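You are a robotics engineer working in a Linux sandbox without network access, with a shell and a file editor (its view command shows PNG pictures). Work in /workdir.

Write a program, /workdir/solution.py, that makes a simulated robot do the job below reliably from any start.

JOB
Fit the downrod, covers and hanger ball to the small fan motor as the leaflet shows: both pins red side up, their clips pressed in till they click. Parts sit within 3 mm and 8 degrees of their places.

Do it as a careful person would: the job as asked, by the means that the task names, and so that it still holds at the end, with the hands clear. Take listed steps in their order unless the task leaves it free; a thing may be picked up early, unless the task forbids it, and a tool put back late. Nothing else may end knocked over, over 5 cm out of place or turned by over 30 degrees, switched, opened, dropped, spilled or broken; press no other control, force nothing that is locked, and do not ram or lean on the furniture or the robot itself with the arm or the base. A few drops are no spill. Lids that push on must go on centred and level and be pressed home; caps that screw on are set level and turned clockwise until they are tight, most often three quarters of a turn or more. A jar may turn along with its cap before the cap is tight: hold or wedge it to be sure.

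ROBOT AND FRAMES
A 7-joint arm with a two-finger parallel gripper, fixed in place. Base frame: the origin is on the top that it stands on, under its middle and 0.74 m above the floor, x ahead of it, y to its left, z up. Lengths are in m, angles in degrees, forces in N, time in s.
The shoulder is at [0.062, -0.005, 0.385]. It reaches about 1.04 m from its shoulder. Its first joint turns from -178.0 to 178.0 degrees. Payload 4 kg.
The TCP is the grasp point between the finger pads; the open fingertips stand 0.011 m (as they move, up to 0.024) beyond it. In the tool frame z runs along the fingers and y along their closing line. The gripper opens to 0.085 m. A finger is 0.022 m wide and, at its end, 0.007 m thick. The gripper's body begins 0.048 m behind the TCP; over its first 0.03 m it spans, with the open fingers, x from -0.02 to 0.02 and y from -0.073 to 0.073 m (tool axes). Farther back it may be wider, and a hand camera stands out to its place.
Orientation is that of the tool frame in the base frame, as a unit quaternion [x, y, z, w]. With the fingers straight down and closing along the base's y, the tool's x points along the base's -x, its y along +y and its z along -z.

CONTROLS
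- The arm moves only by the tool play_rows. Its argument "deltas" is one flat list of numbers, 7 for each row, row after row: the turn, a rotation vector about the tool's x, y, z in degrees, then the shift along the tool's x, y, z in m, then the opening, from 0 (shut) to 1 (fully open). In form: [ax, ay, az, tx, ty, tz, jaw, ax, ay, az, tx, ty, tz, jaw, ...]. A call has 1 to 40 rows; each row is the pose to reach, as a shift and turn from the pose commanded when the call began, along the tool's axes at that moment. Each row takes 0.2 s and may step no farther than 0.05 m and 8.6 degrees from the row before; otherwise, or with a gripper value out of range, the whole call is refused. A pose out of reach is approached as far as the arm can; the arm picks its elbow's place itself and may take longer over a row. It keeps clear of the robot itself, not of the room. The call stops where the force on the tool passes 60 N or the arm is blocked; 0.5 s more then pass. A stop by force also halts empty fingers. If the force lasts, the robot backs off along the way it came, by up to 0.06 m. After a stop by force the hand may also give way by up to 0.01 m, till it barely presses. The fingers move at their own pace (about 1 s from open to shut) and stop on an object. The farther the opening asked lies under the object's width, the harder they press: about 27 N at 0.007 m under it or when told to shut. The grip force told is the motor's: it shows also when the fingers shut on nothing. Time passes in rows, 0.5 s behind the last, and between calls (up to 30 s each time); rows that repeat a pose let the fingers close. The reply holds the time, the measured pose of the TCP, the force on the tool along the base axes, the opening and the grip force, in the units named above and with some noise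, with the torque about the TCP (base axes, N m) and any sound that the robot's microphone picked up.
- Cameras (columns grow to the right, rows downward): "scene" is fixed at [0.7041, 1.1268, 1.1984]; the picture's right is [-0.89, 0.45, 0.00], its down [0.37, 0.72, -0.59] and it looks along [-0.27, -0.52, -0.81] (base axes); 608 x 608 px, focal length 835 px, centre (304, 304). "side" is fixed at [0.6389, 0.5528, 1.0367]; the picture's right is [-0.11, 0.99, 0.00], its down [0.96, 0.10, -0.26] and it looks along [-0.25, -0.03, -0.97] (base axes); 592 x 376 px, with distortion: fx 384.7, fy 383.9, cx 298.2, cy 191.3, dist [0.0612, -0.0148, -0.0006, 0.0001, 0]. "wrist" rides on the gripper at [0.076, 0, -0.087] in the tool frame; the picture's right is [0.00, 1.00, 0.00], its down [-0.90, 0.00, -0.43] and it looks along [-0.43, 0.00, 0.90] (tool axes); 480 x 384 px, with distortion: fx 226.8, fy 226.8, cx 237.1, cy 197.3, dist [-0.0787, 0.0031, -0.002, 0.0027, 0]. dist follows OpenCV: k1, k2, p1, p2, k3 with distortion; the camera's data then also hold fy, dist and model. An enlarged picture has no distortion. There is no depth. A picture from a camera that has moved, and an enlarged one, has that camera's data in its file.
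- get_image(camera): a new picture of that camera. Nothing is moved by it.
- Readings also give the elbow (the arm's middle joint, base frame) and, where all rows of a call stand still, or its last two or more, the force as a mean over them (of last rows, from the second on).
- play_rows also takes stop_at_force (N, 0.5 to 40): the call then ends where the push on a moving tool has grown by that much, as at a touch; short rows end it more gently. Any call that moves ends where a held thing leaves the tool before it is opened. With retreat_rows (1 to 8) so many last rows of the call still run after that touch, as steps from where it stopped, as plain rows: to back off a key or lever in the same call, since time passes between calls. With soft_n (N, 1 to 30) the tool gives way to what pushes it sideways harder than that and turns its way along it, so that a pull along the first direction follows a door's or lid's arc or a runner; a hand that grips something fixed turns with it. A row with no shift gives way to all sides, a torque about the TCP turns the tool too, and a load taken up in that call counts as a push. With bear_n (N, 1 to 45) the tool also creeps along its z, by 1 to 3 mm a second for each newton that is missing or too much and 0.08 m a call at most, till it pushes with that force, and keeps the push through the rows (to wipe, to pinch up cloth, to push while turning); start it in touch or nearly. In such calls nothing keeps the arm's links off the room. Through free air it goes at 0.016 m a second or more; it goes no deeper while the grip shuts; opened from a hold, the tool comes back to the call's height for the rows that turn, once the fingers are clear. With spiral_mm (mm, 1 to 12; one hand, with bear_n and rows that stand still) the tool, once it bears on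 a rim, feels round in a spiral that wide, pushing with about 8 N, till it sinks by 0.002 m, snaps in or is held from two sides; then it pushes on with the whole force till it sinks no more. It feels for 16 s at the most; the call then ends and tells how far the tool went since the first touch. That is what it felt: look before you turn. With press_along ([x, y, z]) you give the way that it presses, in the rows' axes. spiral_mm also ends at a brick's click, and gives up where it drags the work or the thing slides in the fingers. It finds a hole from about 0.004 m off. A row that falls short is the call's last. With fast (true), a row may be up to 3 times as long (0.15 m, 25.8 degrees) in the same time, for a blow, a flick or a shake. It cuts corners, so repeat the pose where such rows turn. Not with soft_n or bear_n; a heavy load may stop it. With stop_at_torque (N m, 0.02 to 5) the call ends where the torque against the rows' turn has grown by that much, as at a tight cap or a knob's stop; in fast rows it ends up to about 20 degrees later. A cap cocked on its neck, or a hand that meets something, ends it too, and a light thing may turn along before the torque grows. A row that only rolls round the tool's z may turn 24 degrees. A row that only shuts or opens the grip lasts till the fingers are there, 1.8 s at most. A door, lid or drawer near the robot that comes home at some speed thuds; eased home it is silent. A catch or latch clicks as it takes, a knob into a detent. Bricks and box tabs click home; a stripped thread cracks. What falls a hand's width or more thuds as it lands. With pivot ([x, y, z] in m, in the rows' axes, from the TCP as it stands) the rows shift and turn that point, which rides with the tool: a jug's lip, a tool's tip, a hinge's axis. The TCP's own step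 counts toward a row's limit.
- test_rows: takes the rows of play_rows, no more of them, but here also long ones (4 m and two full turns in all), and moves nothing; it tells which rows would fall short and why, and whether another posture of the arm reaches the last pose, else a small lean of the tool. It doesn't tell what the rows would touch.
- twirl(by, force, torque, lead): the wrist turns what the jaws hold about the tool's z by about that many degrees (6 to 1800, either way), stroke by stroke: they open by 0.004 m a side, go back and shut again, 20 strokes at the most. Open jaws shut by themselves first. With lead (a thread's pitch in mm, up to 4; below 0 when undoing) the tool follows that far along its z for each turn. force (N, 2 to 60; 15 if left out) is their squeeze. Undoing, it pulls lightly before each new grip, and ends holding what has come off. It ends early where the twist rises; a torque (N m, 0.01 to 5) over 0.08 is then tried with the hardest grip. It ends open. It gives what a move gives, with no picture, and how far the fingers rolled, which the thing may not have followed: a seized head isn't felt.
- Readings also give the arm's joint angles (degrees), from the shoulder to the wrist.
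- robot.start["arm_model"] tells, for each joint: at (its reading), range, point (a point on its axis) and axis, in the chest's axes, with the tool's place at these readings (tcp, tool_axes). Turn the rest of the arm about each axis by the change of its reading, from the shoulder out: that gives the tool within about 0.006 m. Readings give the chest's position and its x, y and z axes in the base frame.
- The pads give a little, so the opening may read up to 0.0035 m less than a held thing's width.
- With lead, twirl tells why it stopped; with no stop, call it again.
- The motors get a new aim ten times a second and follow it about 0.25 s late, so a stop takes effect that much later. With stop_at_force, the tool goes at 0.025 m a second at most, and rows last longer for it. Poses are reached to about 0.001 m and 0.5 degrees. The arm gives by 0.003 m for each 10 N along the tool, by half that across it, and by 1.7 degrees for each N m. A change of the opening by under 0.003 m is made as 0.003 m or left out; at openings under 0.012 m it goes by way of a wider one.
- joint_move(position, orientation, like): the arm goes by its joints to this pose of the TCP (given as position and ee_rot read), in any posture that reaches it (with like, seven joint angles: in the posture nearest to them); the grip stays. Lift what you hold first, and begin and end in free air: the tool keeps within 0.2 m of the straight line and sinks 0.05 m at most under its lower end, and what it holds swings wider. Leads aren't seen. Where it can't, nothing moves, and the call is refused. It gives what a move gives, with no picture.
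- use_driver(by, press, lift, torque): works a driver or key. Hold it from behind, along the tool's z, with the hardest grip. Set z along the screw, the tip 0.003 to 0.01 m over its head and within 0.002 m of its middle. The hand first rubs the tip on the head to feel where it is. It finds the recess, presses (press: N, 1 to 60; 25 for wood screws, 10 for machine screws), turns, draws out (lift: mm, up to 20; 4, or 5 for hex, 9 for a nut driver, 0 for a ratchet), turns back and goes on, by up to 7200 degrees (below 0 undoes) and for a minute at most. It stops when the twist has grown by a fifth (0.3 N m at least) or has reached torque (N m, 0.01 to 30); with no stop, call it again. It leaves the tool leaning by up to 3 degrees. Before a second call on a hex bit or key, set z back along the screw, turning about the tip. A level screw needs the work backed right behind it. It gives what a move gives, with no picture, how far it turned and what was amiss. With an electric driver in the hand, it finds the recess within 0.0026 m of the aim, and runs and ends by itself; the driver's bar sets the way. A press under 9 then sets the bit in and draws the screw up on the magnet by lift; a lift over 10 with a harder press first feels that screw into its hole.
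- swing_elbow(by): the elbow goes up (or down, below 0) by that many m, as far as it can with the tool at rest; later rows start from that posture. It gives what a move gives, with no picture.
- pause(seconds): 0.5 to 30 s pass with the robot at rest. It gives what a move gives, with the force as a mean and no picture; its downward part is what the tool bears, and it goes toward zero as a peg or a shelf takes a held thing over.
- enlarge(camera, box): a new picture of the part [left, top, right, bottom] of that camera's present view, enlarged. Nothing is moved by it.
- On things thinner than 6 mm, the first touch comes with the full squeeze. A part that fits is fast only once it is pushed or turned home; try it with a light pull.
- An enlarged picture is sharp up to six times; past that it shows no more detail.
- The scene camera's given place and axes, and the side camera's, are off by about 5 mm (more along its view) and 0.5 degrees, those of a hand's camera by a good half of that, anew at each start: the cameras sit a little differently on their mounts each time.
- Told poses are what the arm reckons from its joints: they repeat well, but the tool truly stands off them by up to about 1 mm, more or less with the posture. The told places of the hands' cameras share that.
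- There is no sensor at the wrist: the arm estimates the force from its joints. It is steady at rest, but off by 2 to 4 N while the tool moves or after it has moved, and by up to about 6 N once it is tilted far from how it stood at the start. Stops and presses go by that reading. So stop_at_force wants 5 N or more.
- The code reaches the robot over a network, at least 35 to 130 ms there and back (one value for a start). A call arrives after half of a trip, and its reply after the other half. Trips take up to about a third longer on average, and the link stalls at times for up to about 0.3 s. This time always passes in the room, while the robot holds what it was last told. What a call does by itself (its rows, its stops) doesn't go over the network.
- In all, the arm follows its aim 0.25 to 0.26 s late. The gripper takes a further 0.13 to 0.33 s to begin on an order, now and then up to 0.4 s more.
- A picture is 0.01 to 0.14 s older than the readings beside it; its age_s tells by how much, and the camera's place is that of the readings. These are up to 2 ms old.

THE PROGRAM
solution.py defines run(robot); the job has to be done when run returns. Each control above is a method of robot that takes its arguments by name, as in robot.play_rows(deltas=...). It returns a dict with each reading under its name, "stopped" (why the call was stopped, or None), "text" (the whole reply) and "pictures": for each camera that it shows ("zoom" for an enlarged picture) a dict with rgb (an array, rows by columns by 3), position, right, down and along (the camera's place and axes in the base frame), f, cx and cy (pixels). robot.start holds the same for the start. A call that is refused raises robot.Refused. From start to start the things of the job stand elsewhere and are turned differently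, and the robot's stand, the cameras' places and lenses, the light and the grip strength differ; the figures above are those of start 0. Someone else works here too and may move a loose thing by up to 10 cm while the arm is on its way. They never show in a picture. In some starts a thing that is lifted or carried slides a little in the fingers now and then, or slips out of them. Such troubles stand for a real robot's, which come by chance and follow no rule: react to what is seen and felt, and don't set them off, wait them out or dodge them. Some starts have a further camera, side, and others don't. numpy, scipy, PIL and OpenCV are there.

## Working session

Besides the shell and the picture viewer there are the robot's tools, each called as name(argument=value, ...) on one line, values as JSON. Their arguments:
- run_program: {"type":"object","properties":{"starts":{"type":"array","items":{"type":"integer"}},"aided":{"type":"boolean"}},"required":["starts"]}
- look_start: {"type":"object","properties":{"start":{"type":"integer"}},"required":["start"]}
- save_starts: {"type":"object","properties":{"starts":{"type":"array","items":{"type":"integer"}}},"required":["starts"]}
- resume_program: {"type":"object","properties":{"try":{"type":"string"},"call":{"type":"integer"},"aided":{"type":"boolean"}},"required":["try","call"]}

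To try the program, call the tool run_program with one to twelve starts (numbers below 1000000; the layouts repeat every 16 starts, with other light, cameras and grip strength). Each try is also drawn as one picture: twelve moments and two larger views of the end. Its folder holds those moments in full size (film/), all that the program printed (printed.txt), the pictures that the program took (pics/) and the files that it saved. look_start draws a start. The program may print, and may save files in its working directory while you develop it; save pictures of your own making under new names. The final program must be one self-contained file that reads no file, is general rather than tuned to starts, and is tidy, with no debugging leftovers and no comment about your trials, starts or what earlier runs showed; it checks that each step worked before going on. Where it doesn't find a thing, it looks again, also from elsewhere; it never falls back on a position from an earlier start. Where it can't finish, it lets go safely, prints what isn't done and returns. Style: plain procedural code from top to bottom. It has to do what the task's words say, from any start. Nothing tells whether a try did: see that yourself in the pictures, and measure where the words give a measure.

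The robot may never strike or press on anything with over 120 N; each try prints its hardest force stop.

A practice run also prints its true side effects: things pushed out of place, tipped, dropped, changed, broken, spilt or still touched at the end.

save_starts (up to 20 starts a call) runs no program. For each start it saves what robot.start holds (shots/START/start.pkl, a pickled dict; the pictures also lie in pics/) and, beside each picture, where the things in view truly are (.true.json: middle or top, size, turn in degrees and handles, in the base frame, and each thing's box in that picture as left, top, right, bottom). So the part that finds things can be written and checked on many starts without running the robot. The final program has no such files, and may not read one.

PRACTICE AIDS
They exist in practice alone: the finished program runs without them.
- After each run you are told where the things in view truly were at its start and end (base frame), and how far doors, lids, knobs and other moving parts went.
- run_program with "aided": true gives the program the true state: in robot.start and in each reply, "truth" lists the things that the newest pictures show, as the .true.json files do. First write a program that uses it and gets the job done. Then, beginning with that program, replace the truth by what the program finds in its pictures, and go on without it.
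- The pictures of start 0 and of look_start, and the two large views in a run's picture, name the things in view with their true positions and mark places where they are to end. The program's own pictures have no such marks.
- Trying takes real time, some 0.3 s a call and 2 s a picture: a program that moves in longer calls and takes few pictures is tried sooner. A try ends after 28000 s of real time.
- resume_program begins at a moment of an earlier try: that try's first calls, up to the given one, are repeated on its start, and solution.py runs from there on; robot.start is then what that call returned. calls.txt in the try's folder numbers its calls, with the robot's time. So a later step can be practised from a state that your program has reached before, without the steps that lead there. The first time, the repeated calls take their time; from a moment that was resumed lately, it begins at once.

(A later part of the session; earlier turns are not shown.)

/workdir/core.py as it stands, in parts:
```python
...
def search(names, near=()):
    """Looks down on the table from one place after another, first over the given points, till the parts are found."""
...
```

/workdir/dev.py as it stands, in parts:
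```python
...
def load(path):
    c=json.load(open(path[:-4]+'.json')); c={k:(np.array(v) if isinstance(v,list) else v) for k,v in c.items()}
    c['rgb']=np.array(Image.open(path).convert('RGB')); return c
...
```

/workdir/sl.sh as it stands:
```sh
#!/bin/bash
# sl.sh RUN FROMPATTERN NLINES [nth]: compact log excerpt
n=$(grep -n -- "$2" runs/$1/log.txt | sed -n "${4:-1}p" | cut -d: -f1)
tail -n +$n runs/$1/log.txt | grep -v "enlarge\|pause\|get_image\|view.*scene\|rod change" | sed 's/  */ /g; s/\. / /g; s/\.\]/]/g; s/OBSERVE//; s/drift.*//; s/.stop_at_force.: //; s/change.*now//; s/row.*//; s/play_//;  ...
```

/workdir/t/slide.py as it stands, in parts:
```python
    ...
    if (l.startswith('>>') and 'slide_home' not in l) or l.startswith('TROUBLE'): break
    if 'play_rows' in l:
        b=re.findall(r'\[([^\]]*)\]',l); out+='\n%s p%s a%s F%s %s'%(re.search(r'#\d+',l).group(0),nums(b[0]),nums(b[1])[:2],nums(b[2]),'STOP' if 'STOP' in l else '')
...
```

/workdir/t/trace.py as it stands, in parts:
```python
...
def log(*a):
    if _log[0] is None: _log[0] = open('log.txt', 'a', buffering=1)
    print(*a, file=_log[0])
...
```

```bash
cd /workdir; grep -m3 "#53[2-4]" runs/033_start237/log.txt | cut -c1-220; sed -n 140,300p src/d_arm.py
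```

```text
 #532 play_ {'stop_at_force': 8} t 820.3 [ 76.4   2.6 246.8] [  1.7  10.2 179.2] F [ 0.4  0.1 -1.7] w 12.0   
 #533 play_ {'stop_at_force': 7.0} t 822.1 [ 68.1   1.8 246.4] [  1.7  10.2 179.2] F [ 1.5 -0.1  0.1] w 12.0   
 #534 pause {'seconds': 0.6} t 823.2 [ 68.3   1.9 246.3] [  1.7  10.2 179.2] F [ 1.6 -0.1  0.2] w 12.0   
def check_grip(reply):
    """Notices when the held part is no longer between the fingers."""
    name = held()
    if name and ("left the tool" in str(reply["stopped"]) or rig["width"] < max(0.5, things[name]["gripped"] - 4)):
        things[name].update(T=rig["tool"] @ things[name]["T"], held=False, lost=True)
        raise Trouble(f"the {name} slipped out of the fingers")


def steps_through(poses, pace):
    """Steps of pace mm that lead from the first pose straight through the others."""
    steps = []
    for last, goal in zip(poses, poses[1:]):
        D = inverse(last) @ goal
        count = int(max(np.linalg.norm(D[:3, 3]) / pace, np.linalg.norm(turn_vector(D)) / min(7.0, 2 * pace))) + 1
        steps += [last @ shift(D[:3, 3] * k / count) @ turn(turn_vector(D), k / count) for k in range(1, count + 1)]
    return steps


def rows_of(poses):
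    offsets = [inverse(rig["aim"]) @ T for T in poses]
    return [float(v) for D in offsets for v in (*turn_vector(D), *D[:3, 3] / 1000, rig["opening"] / FULL_OPENING)]


def glide(*goals, pace=25.0, dwell=0, **how):
    """Moves in straight lines through the goals. Returns why the move stopped early, or None."""
    steps = steps_through([rig["aim"], *goals], pace) + [goals[-1]] * dwell
    for first in range(0, len(steps), 40):
        poses = steps[first:first + 40]
        reply = take_reading(rig["robot"].play_rows(deltas=rows_of(poses), **how))
        distance, angle = apart(rig["tool"], poses[-1])
        stopped = reply["stopped"] or ("it fell short" if distance > 20 or angle > 6 else None)
        rig["aim"] = (rig["tool"] if stopped or "bear_n" in how else poses[-1]).copy()
        check_grip(reply)
        if stopped:
            return stopped
    return None


def set_jaws(opening):
    """Orders an opening for the empty hand and waits for the fingers."""
    before, rig["opening"] = rig["width"], opening
    if abs(before - opening) > 1:
        glide(rig["aim"])
    for _ in range(3):
        if opening > before + 2 and abs(rig["width"] - opening) > 1.5:
            glide(rig["aim"], dwell=2)


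def raised(T, height):
    """T lifted by so much, and drawn in or pushed out as far as the arm's reach asks."""
    T = shift(0, 0, height) @ T
    outward = unit((carry(T, rig["arm"]["wrist"]) - rig["arm"]["points"][1]) * [1, 1, 0])
    for _ in range(20 if height else 0):
        if not in_reach(T):
            T = shift(outward * (5 if stretch(T) < 0.6 * rig["arm"]["span"] else -5)) @ T
    return T


def joint_path(first, last, step):
    return np.linspace(first, last, int(np.abs(last - first).max() / step) + 4)


def swing_is_clear(first, last, points, wide=False):
    """Whether turning all joints evenly from one posture to the other keeps clear and near the straight line.

    A wide berth is kept all the way; a narrow one may shrink towards the ends."""
    path = joint_path(first, last, 3)
    poses = [chain(q)[0] for q in path]
    track = np.array([T[:3, 3] for T in poses])
    line = np.linspace(track[0], track[-1], 20)
    if np.linalg.norm(track[:, None] - line, axis=2).min(axis=1).max() > 170:
        return False
    if track[:, 2].min() < min(track[0, 2], track[-1, 2]) - 40:
        return False
    if np.ptp(track[:, :2], axis=0).max() > 80 and min(carry(T, points)[:, 2].min() for T in poses) < OVER_LOOSE_PARTS:
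        return False
    arm_room, length = min(0.0, arm_clearance(first) - 1), sum(sum(apart(A, B)) for A, B in zip(poses, poses[1:]))
    for T, q in zip(poses, path):
        from_ends = min(sum(apart(T, end)) for end in (poses[0], poses[-1]))
        berth = min(48, 8 + length / 4) if wide else min(18, 8 + from_ends / 5)
        if clearance(carry(T, points)) < berth or arm_clearance(q) < arm_room:
            return False
    return True


def climb(T, joints, level, points):
    """Poses from T up to this level, the hand getting more upright if it has to, and the last posture; None if barred."""
    height = level - T[2, 3]
    if height <= 0:
        return [T], joints
    room, erect = min(3.0, clearance(carry(T, points)) - 0.5), turn_vector(aligning(T[:3, 2], -Z))
    for share in (0, 0.4, 0.8):
        poses = [T, raised(T, min(40.0, 0.4 * height)), raised(turned_about(T, T[:3, 3], turn(erect, share)), height)]
        end = settle_near(poses[-1], joints)
        if end is not None and not beyond_range(end, 2).any() and all(
                clearance(carry(step, points)) > room for step in steps_through(poses, 15)):
            return poses, end
    return None


def routes(goal):
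    """Ways to the goal: the poses to rise through, the postures to swing through and the poses to come down through."""
    points, ends, climbs = hand_points(rig["width"]), postures(goal, rig["joints"]), {}
    choices = product(range(len(ends)), (1, 2, 3), (True, False))
    for rank, hops, wide in sorted(choices, key=lambda choice: np.dot(choice, [1.5, 1, -1.2])):
        for level in (0, *range(130, 431, 30)):
            for T, joints in (rig["aim"], rig["joints"]), (goal, ends[rank]):
                if (level, *joints) not in climbs:
                    climbs[level, *joints] = climb(T, joints, level, points)
            up, down = climbs[level, *rig["joints"]], climbs[level, *ends[rank]]
            stops = np.linspace(up[1], down[1], hops + 1) if up and down else []
            if len(stops) and all(swing_is_clear(p, q, points, wide) for p, q in zip(stops, stops[1:])):
                yield up[0][1:], [(chain(q)[0], q) for q in stops[1:-1]] + [(down[0][-1], down[1])], down[0][-2::-1]
                break


def settle_near(goal, joints):
    """The posture in which a short straight move from these joint angles ends."""
    for _ in range(14):
        T, points, axes = chain(joints)
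        miss, over = np.r_[T[:3, 3] - goal[:3, 3], 5 * turn_vector(T @ inverse(goal))], beyond_range(joints, 4)
        J = np.vstack([np.radians(np.cross(axes, T[:3, 3] - points)).T, 5 * axes.T, np.diag(over != 0), 0.3 * np.eye(7)])
        step = np.linalg.lstsq(J, -np.r_[miss, over, np.zeros(7)], rcond=None)[0]
        joints = joints + step * min(1.0, 12 / (np.abs(step).max() + 1e-9))
    return joints if np.linalg.norm(miss) < 5 else None


def way_is_clear(poses, room):
    """Whether the arm can go straight through the poses from where it is, and the hand keeps this room on the way."""
    points, joints = hand_points(rig["width"]), rig["joints"]
    arm_room = min(5.0, arm_clearance(joints) - 1)
    for T in steps_through([rig["aim"], *poses], 15):
        joints = settle_near(T, joints) if in_reach(T, 3) and clearance(carry(T, points)) > room else None
        if joints is None or beyond_range(joints, 3).any() or arm_clearance(joints) < arm_room:
            return False
    return True


def swing(T, joints):
    """Turns the joints to this pose and posture; if that is refused, goes by rows or in halves. Returns whether the arm could."""
    robot = rig["robot"]
    try:
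        reply = take_reading(robot.joint_move(position=(T[:3, 3] / 1000).tolist(), like=joints.tolist(),
                                              orientation=Rotation.from_matrix(T[:3, :3]).as_quat().tolist()))
        rig["aim"] = T.copy() if apart(rig["tool"], T)[0] < 5 else rig["tool"].copy()
        check_grip(reply)
        stopped = reply["stopped"]
    except robot.Refused:
        poses = [chain(q)[0] for q in joint_path(rig["joints"], joints, 12)[1:-1]] + [T]
        if "fall short" in robot.test_rows(deltas=rows_of(poses))["text"]:
            half, before = (joints - rig["joints"]) / 2, rig["joints"]
            if np.abs(half).max() < 30 or not swing(chain(before + half)[0], before + half):
                return False
            return np.abs(before + half - rig["joints"]).max() < 25 and swing(T, joints)
        stopped = glide(*poses)
    rig["drift"] = np.eye(4)
    if stopped:
        raise Trouble("the arm was stopped on its way")
    return True
```

```bash
cd /workdir; sed -i "s/if 'play_rows' in l:/if ' play_' in l:/" t/slide.py; for r in 033_start246 033_start239 033_start240; do echo $r; python3 -m t.slide $r upper_pin | cut -c1-190; done
```

```text
033_start246
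 | pin [64.8 2.2 227.1] [1.5 -0.0] s49.3 Tb[0.7 0.7 220.0] Tp[48.8 2.2 227.0]
#553 p[73.3 1.9 248.0] a[1.3 -0.8] F[0.7 -0.7 0.0] 
#554 p[65.1 1.9 247.7] a[1.3 -0.8] F[-0.7 1.4 1.1]  | pin [52.2 1.9 225.3] [1.5 0.1] s36.8 Tb[-0.0 1.4 220.0] Tp[36.8 1.5 226.0]
#560 p[58.0 1.3 248.4] a[1.3 -0.8] F[1.8 1.0 3.4]  | pin [44.2 1.8 225.1] [1.6 0.1] s34.9 Tb[-5.7 1.4 220.0] Tp[29.0 2.2 227.0]
#566 p[61.9 1.9 247.5] a[1.3 -0.9] F[-0.9 2.8 2.6] 
#567 p[61.9 2.1 247.5] a[1.3 -1.0] F[-1.2 2.6 2.1] 
#568 p[56.2 2.1 249.1] a[1.4 -1.6] F[4.6 -0.1 0.9]  | pin [42.8 1.9 225.6] [1.7 -0.6] s34.8 Tb[-7.1 1.4 220.0] Tp[29.0 2.2 227.0]
#574 p[58.2 2.1 248.1] a[1.2 -1.0] F[-0.7 0.1 1.5] 
#575 p[58.6 2.4 248.0] a[1.3 -0.9] F[-0.2 0.2 3.5] 
#576 p[55.9 2.5 248.7] a[1.4 -1.5] F[5.5 1.0 1.9]  | pin [42.3 1.7 225.5] [1.8 -0.2] s34.8 Tb[-7.1 1.4 220.0] Tp[27.6 2.2 227.0]
#582 p[57.0 2.2 248.0] a[1.3 -1.0] F[0.7 0.6 1.5] 
#583 p[56.9 2.3 248.0] a[1.3 -1.0] F[1.3 0.8 1.4] 
#584 p[56.1 2.6 248.2] a[1.5 -1.5] F[3.7 1.2 1.1] STOP | pin [42.4 2.2 225.3] [1.4 0.4] s35.1 Tb[-6.4 2.1 220.0] Tp[28.3 2.9 227.0]
#590 p[58.1 2.0 247.8] a[1.2 -0.7] F[0.2 0.2 0.8] 
#591 p[58.8 0.6 247.6] a[1.2 -0.7] F[0.4 0.8 3.1] 
#592 p[55.5 1.8 248.4] a[1.2 -1.4] F[7.4 1.4 2.1]  | pin [41.7 1.3 225.4] [1.4 0.3] s35.1 Tb[-7.8 0.7 220.0] Tp[27.6 2.2 227.0]
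#598 p[56.6 1.3 247.6] a[1.2 -0.7] F[2.2 0.9 3.1] 
#599 p[56.8 1.3 247.6] a[1.2 -0.7] F[2.0 0.6 1.9] 
#600 p[54.9 2.0 248.9] a[1.2 -1.6] F[7.7 2.2 -1.8]  | pin [41.4 1.3 225.9] [1.5 -0.1] s35.5 Tb[-7.8 0.7 220.0] Tp[26.9 1.5 227.0]
#606 p[55.9 1.8 248.1] a[1.1 -1.0] F[2.3 1.3 -1.0] 
#607 p[56.4 1.3 247.2] a[1.1 -0.8] F[2.1 1.4 2.1] 
#608 p[54.3 2.3 247.9] a[1.3 -1.5] F[8.8 0.9 1.1]  | pin [41.2 1.3 225.4] [0.8 0.5] s35.8 Tb[-8.5 0.0 220.0] Tp[26.9 1.5 227.0]
#614 p[55.8 1.8 246.9] a[1.1 -0.8] F[3.4 1.3 1.5] 
#615 p[55.6 2.6 247.2] a[1.2 -0.9] F[4.6 0.5 1.0] 
#616 p[53.9 3.1 247.9] a[1.3 -1.7] F[9.3 1.4 -1.5]  | pin [40.0 2.7 224.5] [1.3 -0.6] s35.4 Tb[-8.5 1.4 220.0] Tp[26.9 2.9 227.0]
#622 p[54.8 3.0 247.4] a[1.1 -0.9] F[3.6 0.6 -1.3] 
#623 p[55.2 1.3 247.1] a[1.1 -0.9] F[3.7 1.1 -1.0] 
#624 p[53.8 1.4 248.0] a[1.2 -1.6] F[9.4 1.5 -1.2]  | pin [39.8 0.8 224.5] [1.3 0.5] s35.0 Tb[-9.2 -0.7 220.0] Tp[26.2 0.8 227.0]
#630 p[54.7 0.6 247.3] a[1.2 -1.0] F[3.5 1.0 -2.3] 
#631 p[54.6 1.5 247.5] a[1.2 -1.0] F[3.7 0.3 -2.9] 
#632 p[53.5 2.0 248.4] a[1.2 -1.6] F[8.3 0.4 -2.9]  | pin [39.3 1.8 225.1] [1.3 0.4] s35.4 Tb[-9.2 -0.7 221.0] Tp[25.5 1.5 228.0]
#638 p[53.8 1.8 248.1] a[1.2 -1.0] F[-1.3 0.4 -0.4] 
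#639 p[54.7 1.4 246.6] a[1.2 -0.8] F[-1.0 0.6 3.1] 
#640 p[49.1 1.1 246.5] a[1.2 -0.8] F[-0.0 0.6 3.1]  | pin [35.3 1.3 224.0] [1.4 0.2] s23.9 Tb[-3.5 0.7 220.0] Tp[20.5 0.8 226.0]
#646 p[40.7 1.5 246.9] a[1.2 -0.9] F[-0.8 0.8 4.0]  | pin [27.3 1.7 223.8] [1.3 0.2] s15.9 Tb[-3.5 0.7 220.0] Tp[12.7 1.5 226.0]
#652 p[35.5 1.0 248.4] a[1.2 -1.6] F[3.6 1.5 4.6]  | pin [21.1 0.4 224.5] [1.0 -0.9] s14.9 Tb[-7.8 0.7 220.0] Tp[7.8 0.7 227.0]
#658 p[38.0 1.0 247.8] a[1.2 -0.9] F[-1.1 0.8 2.9] 
#659 p[38.1 1.0 247.8] a[1.2 -0.8] F[-1.1 1.0 2.9] 
#660 p[30.9 0.8 248.2] a[1.2 -1.1] F[1.1 0.7 2.7]  | pin [16.8 0.4 224.5] [1.9 -0.5] s9.4 Tb[-7.8 0.7 220.0] Tp[3.5 0.7 227.0]
#668 p[22.8 0.2 248.4] a[1.2 -1.1] F[0.8 1.3 3.8]  | pin [8.4 -0.1 224.5] [2.0 -0.9] s1.0 Tb[-7.8 0.7 220.0] Tp[-5.0 0.7 227.0]
033_start239
 | pin [65.9 -0.5 228.2] [1.0 0.3] s49.0 Tp[49.0 -0.9 227.9] Tb[0.0 -1.1 219.9]
#865 p[74.5 1.8 249.6] a[1.3 -0.5] F[2.0 -0.2 0.8] 
#866 p[66.5 2.0 249.1] a[1.3 -0.5] F[2.5 0.1 -0.4]  | pin [53.9 0.5 224.9] [1.2 -0.5] s41.4 Tp[38.0 0.0 225.9] Tb[-5.0 -1.1 219.9]
#872 p[71.2 1.8 249.1] a[1.3 -0.5] F[0.1 -1.4 1.0] 
#873 p[71.2 1.8 250.2] a[1.3 -0.5] F[0.5 -0.4 0.1] 
#874 p[63.7 1.6 250.8] a[1.3 -0.5] F[2.8 0.3 -0.0]  | pin [51.5 0.4 228.1] [1.0 1.2] s40.7 Tp[35.0 0.0 227.9] Tb[-5.0 -1.1 219.9]
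#880 p[67.8 1.6 250.2] a[1.3 -0.5] F[0.8 -0.5 1.4] 
#881 p[68.3 1.7 249.0] a[1.3 -0.4] F[0.8 0.5 3.4] 
#882 p[59.5 1.5 247.9] a[1.3 -0.3] F[2.2 -0.4 1.4]  | pin [47.9 0.8 225.2] [1.1 0.4] s34.3 Tp[32.0 0.0 225.9] Tb[-3.0 -0.1 219.9]
#888 p[55.4 2.1 249.2] a[1.5 -1.2] F[8.5 -1.0 -1.0]  | pin [43.1 0.5 225.8] [1.2 0.1] s34.9 Tp[27.0 0.0 226.9] Tb[-8.0 -0.1 219.9]
#894 p[56.5 1.4 248.4] a[1.3 -0.5] F[4.3 -0.1 0.1] 
#895 p[56.7 1.5 248.4] a[1.3 -0.5] F[4.0 -0.3 0.3] 
#896 p[55.0 2.1 249.2] a[1.5 -1.2] F[9.3 -1.6 -0.9]  | pin [42.8 0.8 226.2] [1.3 0.1] s35.1 Tp[27.0 0.0 226.9] Tb[-8.0 -0.1 219.9]
#902 p[56.6 1.4 248.6] a[1.3 -0.4] F[1.6 -1.1 -0.0] 
#903 p[56.8 1.4 248.3] a[1.3 -0.4] F[1.8 -1.1 2.9] 
#904 p[51.8 1.3 248.0] a[1.3 -0.5] F[3.0 0.0 1.7]  | pin [39.8 0.6 225.3] [1.0 0.4] s27.1 Tp[23.0 -0.0 225.9] Tb[-4.0 -0.1 219.9]
#910 p[44.3 1.2 247.9] a[1.3 -0.5] F[2.5 -0.3 0.8]  | pin [32.3 0.3 225.7] [1.0 0.4] s18.1 Tp[16.0 -0.0 225.9] Tb[-3.0 -0.1 219.9]
#916 p[36.5 1.3 248.1] a[1.3 -0.7] F[3.1 0.2 1.4]  | pin [24.5 1.1 226.3] [0.6 0.3] s12.8 Tp[8.0 -0.0 226.9] Tb[-4.0 -0.1 219.9]
#922 p[40.4 1.3 248.0] a[1.3 -0.4] F[1.9 -0.5 2.3] 
#923 p[40.5 1.3 248.0] a[1.3 -0.5] F[1.9 -0.4 1.9] 
#924 p[33.9 1.2 249.2] a[1.3 -0.8] F[4.1 0.7 2.9]  | pin [22.1 0.7 226.9] [0.6 -0.5] s13.5 Tp[6.0 -0.0 226.9] Tb[-6.0 -0.1 219.9]
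#930 p[37.6 1.1 248.6] a[1.3 -0.4] F[1.5 0.0 1.5] 
#931 p[38.1 0.8 248.5] a[1.3 -0.4] F[1.7 0.3 2.4] 
#932 p[33.3 1.3 249.5] a[1.4 -1.0] F[5.5 -1.8 4.0]  | pin [21.1 1.1 227.0] [0.7 -0.7] s12.9 Tp[5.0 -0.0 226.9] Tb[-7.0 -0.1 219.9]
#938 p[35.9 0.6 248.8] a[1.3 -0.5] F[2.6 -0.9 4.5] 
#939 p[35.7 1.1 248.8] a[1.3 -0.5] F[2.8 -1.3 3.6] 
#940 p[29.1 1.1 248.7] a[1.4 -0.5] F[3.4 0.7 3.5]  | pin [17.3 0.9 226.0] [-0.0 0.5] s5.8 Tp[1.0 -0.1 226.9] Tb[-5.0 -0.1 219.9]
#946 p[23.0 1.6 248.9] a[1.4 -0.6] F[3.0 0.4 4.3]  | pin [11.5 1.4 226.8] [-0.3 -0.4] s2.3 Tp[-5.0 -0.1 226.9] Tb[-6.0 -0.1 219.9]
033_start240
 | pin [63.9 1.8 226.8] [1.4 -0.1] s48.8 Tb[-1.9 -0.4 219.8] Tp[47.1 1.7 226.8]
#538 p[76.3 1.8 246.4] a[1.8 10.0] F[0.6 -0.5 -0.7] 
#539 p[67.5 2.0 246.9] a[1.8 10.0] F[-0.1 -0.2 -1.6]  | pin [52.6 2.2 227.0] [1.5 -0.0] s38.1 Tb[-1.9 -0.4 219.8] Tp[36.1 1.7 227.8]
#545 p[59.8 2.0 246.6] a[1.8 10.0] F[1.3 -1.3 -2.4]  | pin [44.0 2.1 225.9] [1.3 -0.0] s29.7 Tb[-1.9 0.6 219.8] Tp[28.1 1.7 226.8]
#551 p[51.8 1.4 246.6] a[1.8 10.0] F[0.3 -0.4 -1.4]  | pin [37.4 1.8 226.7] [0.7 -0.4] s23.3 Tb[-1.9 0.6 219.8] Tp[21.1 0.6 226.8]
#557 p[43.4 0.7 246.9] a[1.8 10.0] F[0.4 -0.4 -0.7]  | pin [28.5 1.6 226.5] [2.1 -0.1] s14.3 Tb[-1.9 -0.4 219.8] Tp[12.1 0.6 226.8]
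#563 p[36.0 0.7 246.9] a[1.8 10.0] F[0.0 -0.7 -1.0]  | pin [21.2 1.7 226.8] [2.5 -0.3] s7.0 Tb[-1.9 0.6 219.8] Tp[5.1 0.6 226.8]
#569 p[27.9 0.4 246.7] a[1.8 10.0] F[0.2 -0.8 -2.0]  | pin [12.7 1.1 226.2] [2.5 -0.5] s-0.1 Tb[-2.9 -0.4 219.8] Tp[-2.9 0.6 226.8]
```

```bash
cd /workdir; cat > t/catch2.py <<'EOF'
# entry height of a pin against catches: t.catch2 WORD BATCH...
import sys,glob,re,pickle,numpy as np
word=sys.argv[1].replace('_',' '); Zh=227 if word[0]=='u' else 107
def nums(s): return [float(x) for x in re.findall(r'-?\d+\.?\d*',s)]
rows=[]
for b in sys.argv[2:]:
    for d in sorted(glob.glob(f'runs/{b}_start*')):
        try: L=open(d+'/log.txt').read().split('\n')
        except: continue
        I=[k for k,l in enumerate(L) if l.startswith('>> slide_home '+word)]
        if not I: continue
        i=I[0]; j=max(k for k in range(i) if L[k].strip().startswith(word+' change'))
        j=max(k for k in range(j) if ' play_' in L[k])
        seq=[];hz=[];fz=[];tz=[];ez=[];host=[];last=None
        for l in L[j:]:
            if (l.startswith('>>') and 'slide_home' not in l) or l.startswith('TROUBLE'): break
            if ' play_' in l: bb=re.findall(r'\[([^\]]*)\]',l); h=nums(bb[0])[2]; f=nums(bb[2])[2]
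            m=re.search(r'view (\d+) wrist',l)
            if m: last=int(m.group(1))
            if l.strip().startswith('ball change'): host.append(nums(re.findall(r'\[([^\]]*)\]',l)[2])[2])
            if l.strip().startswith(word+' change'):
                bb=re.findall(r'\[([^\]]*)\]',l); seq.append(round(nums(bb[4])[0])); ez.append(nums(bb[2])[2]); hz.append(h); fz.append(f)
                try: tr=pickle.load(open(f'{d}/view{last:03d}.pkl','rb'))['truth'] or []
                except: tr=[]
                z=[round(1000*t['centre'][2]) for t in tr if 'pin' in t['name'] and abs(1000*t['centre'][2]-Zh)<9]; tz.append(z[0]-Zh if z else 9)
        if len(seq)<3: continue
        print(d[5:].replace('_start',' '),'n=%2d'%len(seq),'T',tz[:4],'est',[round(z-Zh,1) for z in ez[:3]],'hand',[round(z-hz[0],1) for z in hz[1:4]],'end %.1f'%(hz[-1]-hz[0]),'dFz',[round(x-fz[0]) for x in fz[1:4]],'ball',host[0] if host else '',seq[1:6])
EOF
python3 -m t.catch2 upper_pin 026 027 029 030 031 032 033 | sed 's/, / /g' | sort -k3,4
```

```text
026 188 n= 7 T [0 0 0 0] est [-1.6 -1.3 -1.4] hand [0.6 0.1 1.0] end 0.6 dFz [-2 -2 -1] ball 194.2 [39 30 23 15 7]
026 192 n= 7 T [0 0 0 0] est [-1.2 -0.8 -1.2] hand [0.8 -0.3 -0.4] end -0.1 dFz [0 1 0] ball 193.8 [39 31 23 15 7]
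026 195 n= 7 T [-1 -1 -1 0] est [-1.8 -1.6 -1.7] hand [0.5 0.5 0.7] end 0.7 dFz [0 1 1] ball 194.9 [38 31 24 16 7]
026 196 n= 7 T [0 0 0 0] est [-0.3 0.1 -1.3] hand [-0.3 0.2 -0.1] end -0.6 dFz [0 0 0] ball 194.9 [39 29 21 12 5]
027 205 n= 7 T [0 0 0 0] est [0.0 0.1 -0.1] hand [0.1 0.0 -0.1] end 0.7 dFz [0 1 1] ball 195.0 [38 30 22 15 7]
027 206 n= 7 T [0 0 1 0] est [-1.0 -0.4 0.2] hand [0.3 0.8 0.5] end 0.5 dFz [0 1 0] ball 194.5 [38 32 23 15 8]
027 208 n= 7 T [0 0 0 0] est [0.1 -0.2 -0.3] hand [-0.2 -0.3 -0.5] end -0.2 dFz [0 0 1] ball 194.9 [38 30 22 14 6]
027 210 n= 7 T [0 0 0 0] est [0.1 0.2 0.1] hand [-0.7 -0.1 -0.4] end -0.2 dFz [-2 -1 0] ball 195.2 [38 30 22 14 6]
027 211 n= 7 T [1 0 0 1] est [0.9 0.3 -0.1] hand [-0.6 -1.1 -0.4] end -0.7 dFz [-1 0 -1] ball 195.6 [38 29 22 13 5]
029 213 n= 7 T [0 0 0 0] est [-0.1 -0.6 -0.6] hand [-0.9 -1.2 -1.2] end -1.3 dFz [0 -1 -3] ball 194.6 [38 30 21 13 5]
029 214 n= 7 T [0 0 0 0] est [-1.4 -0.8 -0.4] hand [0.6 0.9 1.3] end 0.8 dFz [-1 -1 -1] ball 194.1 [38 30 22 14 6]
029 216 n= 7 T [1 0 0 1] est [1.0 0.0 -0.1] hand [-1.3 -1.3 -0.8] end -1.0 dFz [0 0 1] ball 195.5 [38 31 23 14 6]
029 218 n= 7 T [-1 0 0 0] est [-0.9 0.1 -0.6] hand [0.9 0.0 0.3] end 0.4 dFz [0 -1 1] ball 194.2 [40 31 23 14 5]
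029 219 n= 7 T [0 0 0 0] est [-0.6 -0.4 -0.1] hand [0.1 0.3 0.4] end 0.2 dFz [1 0 1] ball 194.7 [38 31 23 15 7]
029 221 n= 7 T [1 0 0 0] est [0.6 -0.5 -0.7] hand [-1.0 -0.5 -0.9] end -0.4 dFz [-1 -1 0] ball 195.2 [37 29 20 13 5]
029 223 n= 7 T [0 0 0 0] est [-0.4 -0.4 0.5] hand [-0.5 0.2 -0.2] end 0.0 dFz [1 2 2] ball 194.8 [38 31 22 14 5]
030 212 n= 7 T [0 0 0 0] est [-0.9 -1.0 -0.9] hand [-0.4 0.1 -0.2] end 0.5 dFz [0 0 0] ball 194.0 [38 30 22 14 6]
030 215 n= 7 T [-1 0 0 0] est [-1.2 0.1 -0.4] hand [0.8 0.4 0.7] end 0.9 dFz [-1 -1 -1] ball 194.6 [38 31 22 15 6]
030 220 n= 7 T [0 0 0 0] est [-0.5 -0.5 0.1] hand [0.2 0.6 0.4] end 0.4 dFz [-1 0 0] ball 194.7 [38 29 22 16 6]
030 222 n= 7 T [0 1 0 1] est [-1.8 -0.4 -0.9] hand [1.2 0.9 1.4] end 1.2 dFz [0 0 1] ball 194.2 [39 30 22 14 6]
030 224 n= 7 T [0 0 0 -1] est [0.5 0.0 -0.1] hand [-0.7 -0.7 -1.0] end -0.6 dFz [0 1 0] ball 195.4 [38 31 23 15 7]
030 225 n= 7 T [0 0 0 0] est [-0.5 0.1 -0.2] hand [0.4 -0.4 -0.3] end -0.4 dFz [1 1 0] ball 194.8 [38 30 21 13 5]
030 226 n= 7 T [0 1 1 0] est [-0.7 -0.1 -0.1] hand [1.0 0.8 0.6] end 0.5 dFz [1 -1 1] ball 194.7 [38 30 22 14 5]
030 227 n= 7 T [0 0 0 0] est [-1.1 -0.5 -1.2] hand [0.6 0.2 0.4] end 0.6 dFz [1 0 -1] ball 194.3 [38 30 22 14 6]
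031 175 n= 7 T [-1 0 0 0] est [-0.7 0.5 0.9] hand [0.7 0.9 0.8] end 0.7 dFz [1 0 0] ball 195.3 [38 31 23 15 7]
031 212 n= 7 T [0 -1 0 0] est [-1.4 -3.3 -2.8] hand [-0.4 0.5 -0.3] end -0.2 dFz [1 -1 0] ball 193.9 [36 29 22 14 7]
031 218 n= 7 T [1 1 0 0] est [0.0 -0.2 -0.6] hand [-0.1 -1.2 -0.7] end -1.1 dFz [0 1 0] ball 194.8 [39 31 23 16 8]
031 220 n= 7 T [0 0 0 0] est [-0.1 0.1 0.1] hand [-0.4 -0.4 -0.9] end -0.4 dFz [-1 -1 -2] ball 194.9 [38 30 22 14 6]
031 224 n= 7 T [0 0 0 0] est [-0.4 -0.7 -0.8] hand [0.2 0.2 0.2] end -0.2 dFz [-1 -1 0] ball 194.6 [38 30 22 14 6]
031 225 n= 7 T [0 0 0 0] est [-0.9 -0.6 -0.6] hand [0.2 0.5 0.7] end 0.2 dFz [1 1 -1] ball 194.3 [38 30 22 14 6]
032 229 n= 7 T [0 0 0 0] est [-1.6 -1.7 -2.6] hand [-0.4 -0.7 -0.3] end -0.7 dFz [1 2 1] ball 193.5 [37 29 22 15 5]
032 230 n= 7 T [0 0 0 0] est [-0.4 -1.7 -1.9] hand [-1.2 -1.2 -0.6] end -1.1 dFz [-1 -1 -1] ball 194.4 [38 29 22 14 5]
032 231 n= 7 T [0 0 0 0] est [-1.2 -0.7 0.2] hand [-0.1 -0.5 0.2] end 0.3 dFz [0 0 -1] ball 194.1 [38 30 23 14 6]
032 233 n= 7 T [0 1 1 1] est [-0.5 0.1 0.3] hand [0.8 0.6 0.5] end 0.6 dFz [2 0 -1] ball 194.9 [38 32 26 18 10]
032 235 n= 7 T [0 0 0 0] est [-0.1 -0.8 -0.8] hand [0.1 -0.1 0.0] end -0.4 dFz [0 1 0] ball 194.7 [38 31 22 15 6]
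033 236 n= 7 T [0 0 0 0] est [-0.3 -0.6 -0.6] hand [-0.8 -0.4 -0.6] end -0.6 dFz [2 1 1] ball 194.8 [38 30 22 16 6]
033 240 n= 7 T [0 1 0 0] est [-0.2 0.0 -1.1] hand [0.2 -0.1 -0.1] end 0.0 dFz [-2 -2 -1] ball 194.7 [38 30 23 14 7]
033 241 n= 7 T [0 0 0 0] est [-1.0 -0.7 -0.9] hand [0.4 0.3 0.3] end 0.4 dFz [-1 -1 0] ball 194.2 [39 31 23 15 6]
033 242 n= 7 T [-1 0 0 0] est [-0.9 -0.4 -0.4] hand [0.6 0.5 0.7] end 0.5 dFz [0 1 -2] ball 194.7 [38 30 21 13 5]
033 243 n= 7 T [0 0 0 0] est [0.3 0.5 0.1] hand [-0.2 -0.6 -0.3] end -0.5 dFz [-1 1 -2] ball 195.3 [38 30 22 14 6]
033 245 n= 7 T [0 1 0 0] est [-0.2 0.2 -0.1] hand [0.2 -0.3 -0.2] end 0.1 dFz [-1 0 0] ball 194.6 [38 30 23 15 7]
033 247 n= 7 T [0 0 2 0] est [-0.8 -2.3 -0.7] hand [0.4 1.9 0.8] end 4.0 dFz [0 1 1] ball 195.0 [40 41 41 42 39]
026 189 n= 8 T [0 -1 0 0] est [-0.6 -1.3 -1.6] hand [-0.6 -0.2 -0.3] end 0.0 dFz [0 -1 -1] ball 194.6 [39 36 28 21 18]
026 190 n= 8 T [1 0 1 1] est [0.5 0.4 -0.2] hand [0.4 0.1 0.2] end -0.6 dFz [0 1 0] ball 194.6 [38 35 26 18 10]
026 193 n= 8 T [0 0 0 0] est [-0.5 -0.9 -0.8] hand [-0.7 0.3 -0.2] end -0.9 dFz [0 0 -1] ball 193.9 [38 36 28 20 12]
027 207 n= 8 T [1 1 1 0] est [0.8 0.4 0.1] hand [-1.1 -0.8 -1.1] end -0.3 dFz [1 1 1] ball 195.6 [38 31 25 22 15]
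029 215 n= 8 T [0 0 0 0] est [1.0 0.3 -0.5] hand [-1.1 -0.9 -0.7] end -1.2 dFz [0 0 0] ball 195.5 [38 35 24 17 10]
030 218 n= 8 T [-1 -1 0 -1] est [-0.8 -1.1 -1.4] hand [0.4 0.8 0.6] end 0.9 dFz [-1 1 -2] ball 194.1 [38 36 25 18 10]
031 226 n= 8 T [0 0 0 1] est [0.3 -0.5 -0.1] hand [0.0 0.5 0.8] end 0.6 dFz [1 0 0] ball 195.4 [38 34 27 19 15]
031 227 n= 8 T [0 -1 0 0] est [0.3 -0.5 0.0] hand [-0.9 0.1 -0.2] end 0.4 dFz [0 0 1] ball 195.0 [38 36 27 19 11]
032 228 n= 8 T [1 0 0 0] est [-0.1 -1.1 -1.7] hand [-0.3 -0.4 -0.5] end -0.2 dFz [0 -1 -1] ball 194.3 [38 35 26 17 12]
032 234 n= 8 T [-1 -1 0 1] est [-0.6 -1.1 -0.6] hand [0.4 1.0 2.5] end -0.6 dFz [1 1 2] ball 193.9 [42 40 39 41 34]
026 194 n= 9 T [-1 0 0 0] est [-0.3 -0.3 0.1] hand [0.3 1.0 0.3] end 0.1 dFz [1 -2 -1] ball 194.9 [41 36 28 20 11]
026 197 n= 9 T [0 1 1 0] est [-3.1 -3.7 -4.1] hand [1.1 0.8 0.2] end 0.9 dFz [-2 -2 -3] ball 193.1 [41 36 31 27 15]
027 202 n= 9 T [0 1 2 1] est [-1.4 0.6 1.2] hand [1.1 1.5 1.2] end 2.0 dFz [-2 0 -4] ball 194.7 [41 38 35 30 22]
030 199 n= 9 T [1 1 1 1] est [-0.9 0.6 0.5] hand [1.1 1.5 1.2] end 0.9 dFz [0 -1 -2] ball 194.6 [40 38 31 21 15]
033 244 n= 9 T [0 -1 0 0] est [0.1 2.9 4.2] hand [-0.9 -0.1 -0.2] end -0.2 dFz [1 0 0] ball 194.4 [48 44 34 19 14]
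030 191 n=12 T [1 -1 -1 -1] est [1.7 0.3 -0.7] hand [-2.0 -1.6 -2.0] end -1.1 dFz [2 2 1] ball 194.4 [43 36 27 21 18]
026 198 n=13 T [0 0 0 1] est [-1.0 0.7 -0.5] hand [-0.1 -0.2 0.8] end 0.1 dFz [2 1 2] ball 194.1 [42 35 34 35 29]
033 239 n=13 T [1 -1 1 -1] est [1.2 -2.1 1.1] hand [-1.8 -0.1 -3.0] end -2.0 dFz [-1 0 1] ball 195.0 [41 41 34 35 35]
033 237 n=15 T [0 -1 0 1] est [0.5 -0.8 -0.5] hand [-0.8 -0.1 0.7] end 0.6 dFz [0 3 0] ball 194.3 [37 37 36 36 36]
030 175 n=16 T [-1 -3 -2 -2] est [0.8 3.0 2.0] hand [-0.7 0.3 0.5] end 0.2 dFz [0 0 0] ball 195.1 [39 46 44 45 44]
033 246 n=17 T [0 -1 0 0] est [0.1 -1.7 -1.9] hand [-1.0 -0.3 0.4] end -0.3 dFz [2 4 1] ball 194.4 [37 35 35 35 35]
026 191 n=21 T [0 -1 -1 0] est [0.7 0.8 -0.4] hand [-1.1 -0.6 0.3] end 0.6 dFz [1 2 1] ball 194.3 [45 37 36 36 36]
```

```bash
cd /workdir; ./sl.sh 033_start247 ">> bring_in upper pin" 34; python3 -m t.slide 033_start247 upper_pin | cut -c1-190;  python3 -m t.slide 033_start247 upper_pin 2 | cut -c1-190; python3 -m t.tpin 033_start247 pin $(grep -A70 ">> bring_in upper pin" runs/033_start247/log.txt | grep -o "view [0-9]* wrist" | head -8 | cut -d' ' -f2)
```

```text
>> bring_in upper pin
 #531  t 856.5 [163.2 -93.6 339.3] [-122.7 -6.5 -178.9] F [2.2 0.2 -1.2] w 12.1 
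 #532 joint t 863.7 [86.2 2.3 339.5] [1.4 -0.2 179.4] F [1.7 -1.3 -1.7] w 12.1 [66 38 -3 64 2 78 23]
 #533  t 865.2 [86.6 2.3 249.9] [1.4 -0.2 179.4] F [0.9 -0.8 0] w 12.1 
 v229 ok ['ball'] [] 0.72 [[0.51, 0.19], [0.78, 0.68]]  ball  [0.1 0.1 194.5] [1 0.3 0.2] misfit [-0.1 1.9 0.4]
>> show_pin upper pin
 #537  t 870.1 [88.9 10.2 250.9] [41.3 -0.2 179.2] F [1.7 -3.2 -1.8] w 12.1 
 v235 ok ['upper pin', 'ball', 'rod'] [] 0.89 [[0.92, 1.0], [0.86, 0.53]]  upper pin  [79.4 0.8 226.6] [41.4 -0.1 -0.2] misfit [63.1 0.8 40.4]
 ball  [-0 0.5 194.5] [1 0.6 0.5] misfit [-0.1 2.1 0.8]
 #541  t 875.7 [86.3 2.3 250.7] [1.4 -0.3 179.3] F [0.6 -1.3 -2.1] w 12.1 
 v237 ok ['upper pin', 'ball', 'rod'] [] 0.79 [[0.87, 1.0], [0.5, 0.12]]  upper pin  [70.1 2.5 223.3] [1.4 -0.1 -1.5] misfit [52.4 3.8 1.6]
 ball  [1.3 0.1 194.8] [0.5 0.9 0.7] misfit [0 2.7 1.3]
 v239LIKELIEST upper pin of 36 q 0.86 colour 0.80 [-0.1 -0.1 -0.1] [-0.2 0.1 1.5] cpu 4
SLID? upper pin False
 #547  {8} t 884.8 [85.1 -0.9 254.7] [0.9 -0.1 -179.1] F [1.6 -0.1 -2.5] w 12.1 
 v241 ok ['upper pin', 'ball', 'rod'] [] 0.77 [[0.86, 1.0], [0.48, 0.14]]  upper pin  [70.6 -1.1 230] [0.8 0 1.9] misfit [52.7 3.7 1.9]
 ball  [1.4 -0.1 194.8] [0.2 0.8 0.8] misfit [0.1 3.2 1.4]
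 #551  {8} t 889.3 [81.4 2.2 251.3] [1.6 0.1 178.9] F [1.8 -0.2 -1.3] w 12.1 
 v243 ok ['upper pin', 'ball', 'rod'] [] 0.79 [[0.87, 1.0], [0.51, 0.11]]  upper pin  [65.7 1.4 226.2] [1.2 0.3 0] misfit [47.6 1.1 0.3]
 ball  [1.8 -0.2 195] [0.1 0.5 0.5] misfit [0.3 3.5 1.2]
 #555  {8} t 893.4 [78.7 1.4 251.2] [1.1 -0.3 178.9] F [2.2 -0.7 -0.7] w 12.1 
>> slide_home upper pin
 #556  {7.0} t 895.1 [71.2 1.6 251.7] [1.1 -0.3 178.9] F [2.4 -0.9 -1.1] w 12.1 
 | pin [65.7 1.4 226.2] [1.2 0.3] s47.6 Tb[0.2 0.1 219.9] Tp[52.2 1.1 226.9]
#555 p[78.7 1.4 251.2] a[1.1 -0.3] F[2.2 -0.7 -0.7] 
#556 p[71.2 1.6 251.7] a[1.1 -0.3] F[2.4 -0.9 -1.1]  | pin [55.4 1.2 224.7] [0.6 0.2] s40.5 Tb[-0.8 0.1 219.9] Tp[42.2 0.1 226.9]
#562 p[76.3 1.7 251.6] a[1.1 -0.3] F[-0.7 -1.2 -0.3] 
#563 p[76.4 1.6 253.2] a[1.1 -0.3] F[1.2 -0.5 -1.3] 
#564 p[66.6 1.0 253.2] a[1.1 -0.4] F[3.9 -0.2 -0.6]  | pin [51.0 1.0 226.3] [0.5 0.1] s41.2 Tb[-5.8 -0.9 219.9] Tp[37.2 0.1 228.9]
#570 p[70.7 1.6 252.8] a[1.1 -0.3] F[1.2 -1.0 -0.6] 
#571 p[71.1 1.1 251.1] a[1.1 -0.3] F[0.1 -1.6 -1.5] 
#572 p[65.2 1.9 252.1] a[1.3 -0.9] F[7.7 -0.4 -0.7]  | pin [50.3 1.6 225.0] [0.8 -0.5] s41.4 Tb[-6.8 0.1 219.9] Tp[36.2 1.1 226.9]
#578 p[66.5 0.9 251.4] a[1.2 -0.3] F[0.9 0.5 0.4] 
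#579 p[66.5 2.2 252.1] a[1.1 -0.3] F[1.9 -1.2 -0.2] 
#580 p[64.7 3.0 253.1] a[1.4 -1.1] F[9.1 -1.5 -1.0]  | pin [50.5 1.5 227.1] [0.8 -0.9] s41.9 Tb[-6.8 -0.9 219.9] Tp[35.2 1.1 227.9]
#586 p[65.9 2.0 252.4] a[1.2 -0.3] F[3.5 -0.6 -0.5] 
#587 p[65.7 0.4 252.3] a[1.1 -0.4] F[3.8 -0.2 -0.6] 
#588 p[64.2 0.9 253.1] a[1.3 -1.0] F[10.1 -0.2 -0.2]  | pin [47.7 -0.1 224.9] [0.6 -0.6] s39.0 Tb[-7.8 -1.9 219.9] Tp[35.2 0.1 227.9]
#594 p[58.0 0.8 255.3] a[1.3 -1.2] F[13.2 -2.2 0.9]  | pin [44.0 -0.5 228.5] [0.7 -1.0] s42.8 Tb[-13.8 -1.9 221.9] Tp[29.2 0.1 229.9]
#600 p[62.1 0.9 254.1] a[1.3 -1.2] F[10.3 -0.2 -0.9] 
 | pin [56.9 -2.3 226.7] [0.6 -0.0] s46.7 Tb[-6.8 -1.9 219.9] Tp[43.2 -1.9 227.9]
#655 p[71.2 -0.4 251.4] a[1.7 3.1] F[1.0 -0.5 -2.3] 
#656 p[63.7 -0.5 251.5] a[1.7 2.8] F[3.9 -0.6 -0.8]  | pin [48.7 -1.8 228.9] [1.4 -0.0] s40.8 Tb[-7.8 -1.9 219.9] Tp[35.2 -0.9 229.9]
#662 p[67.8 -0.4 251.1] a[1.6 3.1] F[-1.2 -0.9 -1.0] 
#663 p[67.6 -0.7 252.2] a[1.7 2.9] F[-0.8 -0.2 -1.7] 
#664 p[63.5 -0.2 252.9] a[1.8 2.7] F[2.6 -1.7 -0.4] STOP | pin [48.3 -1.2 229.8] [1.8 0.1] s40.7 Tb[-7.8 -0.9 219.9] Tp[34.2 -0.9 230.9]
#670 p[65.6 -0.3 251.9] a[1.8 2.8] F[-0.2 -0.9 -1.6] 
#671 p[65.4 -0.3 249.4] a[1.8 2.7] F[0.5 -1.2 -1.4] 
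#672 p[59.0 -1.1 249.7] a[1.8 2.7] F[2.1 -1.0 -0.8]  | pin [42.3 -2.5 225.7] [1.7 0.2] s32.9 Tb[-6.8 -0.9 219.9] Tp[30.2 -1.9 227.9]
#678 p[51.5 -0.7 249.7] a[1.8 2.7] F[1.4 -1.0 -2.4]  | pin [36.8 -2.8 227.3] [2.1 -0.6] s27.1 Tb[-5.8 -1.9 219.9] Tp[22.2 -0.9 227.9]
#684 p[55.9 -0.6 249.6] a[1.8 2.7] F[0.1 0.5 -2.5] 
#685 p[55.9 -0.8 249.8] a[1.8 2.7] F[0.2 0.5 -2.9] 
#686 p[47.6 -1.1 249.8] a[1.8 2.7] F[3.7 -0.8 -5.0]  | pin [32.0 -3.3 227.1] [1.9 -0.2] s24.0 Tb[-7.8 -1.9 219.9] Tp[18.2 -1.9 227.9]
#692 p[39.6 -1.1 249.7] a[1.8 2.9] F[1.9 -0.5 -3.2]  | pin [25.2 -3.0 227.7] [2.0 -1.2] s17.4 Tb[-7.8 -1.9 219.9] Tp[10.2 -1.9 227.9]
#698 p[31.5 -1.4 250.0] a[1.8 2.8] F[3.4 -2.0 -4.0]  | pin [16.3 -2.0 226.9] [1.4 -1.0] s8.8 Tb[-6.8 -2.9 220.9] Tp[2.2 -1.9 227.9]
#704 p[23.5 -1.5 250.0] a[1.8 2.8] F[3.2 -0.6 -3.5]  | pin [8.5 -1.9 226.6] [1.7 -1.8] s0.9 Tb[-6.8 -1.9 220.9] Tp[-5.8 -1.9 227.9]
229 wrist [([0.2, 0.1, 106.9], -0.0, 0), ([57.2, 1.1, 225.9], 1.0, 2)]
235 wrist [([0.2, 0.1, 106.9], -0.0, 0), ([67.2, -8.9, 225.9], 41.0, 2)]
237 wrist [([0.2, 0.1, 106.9], -0.0, 0), ([57.2, 1.1, 225.9], 1.0, 2)]
239 wrist [([0.2, 0.1, 106.9], -0.0, 0), ([57.2, 1.1, 225.9], 1.0, 2)]
241 wrist [([0.2, 0.1, 106.9], -0.0, 0), ([56.2, -0.9, 229.9], 1.0, 0)]
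243 wrist [([0.2, 0.1, 106.9], -0.0, 0), ([52.2, 1.1, 226.9], 1.0, 2)]
245 wrist [([0.2, 0.1, 106.9], -0.0, 0), ([42.2, 0.1, 226.9], 1.0, 2)]
281 wrist [([-1.8, 0.1, 106.9], 1.0, 0), ([43.2, -1.9, 226.9], -0.0, 3)]
```

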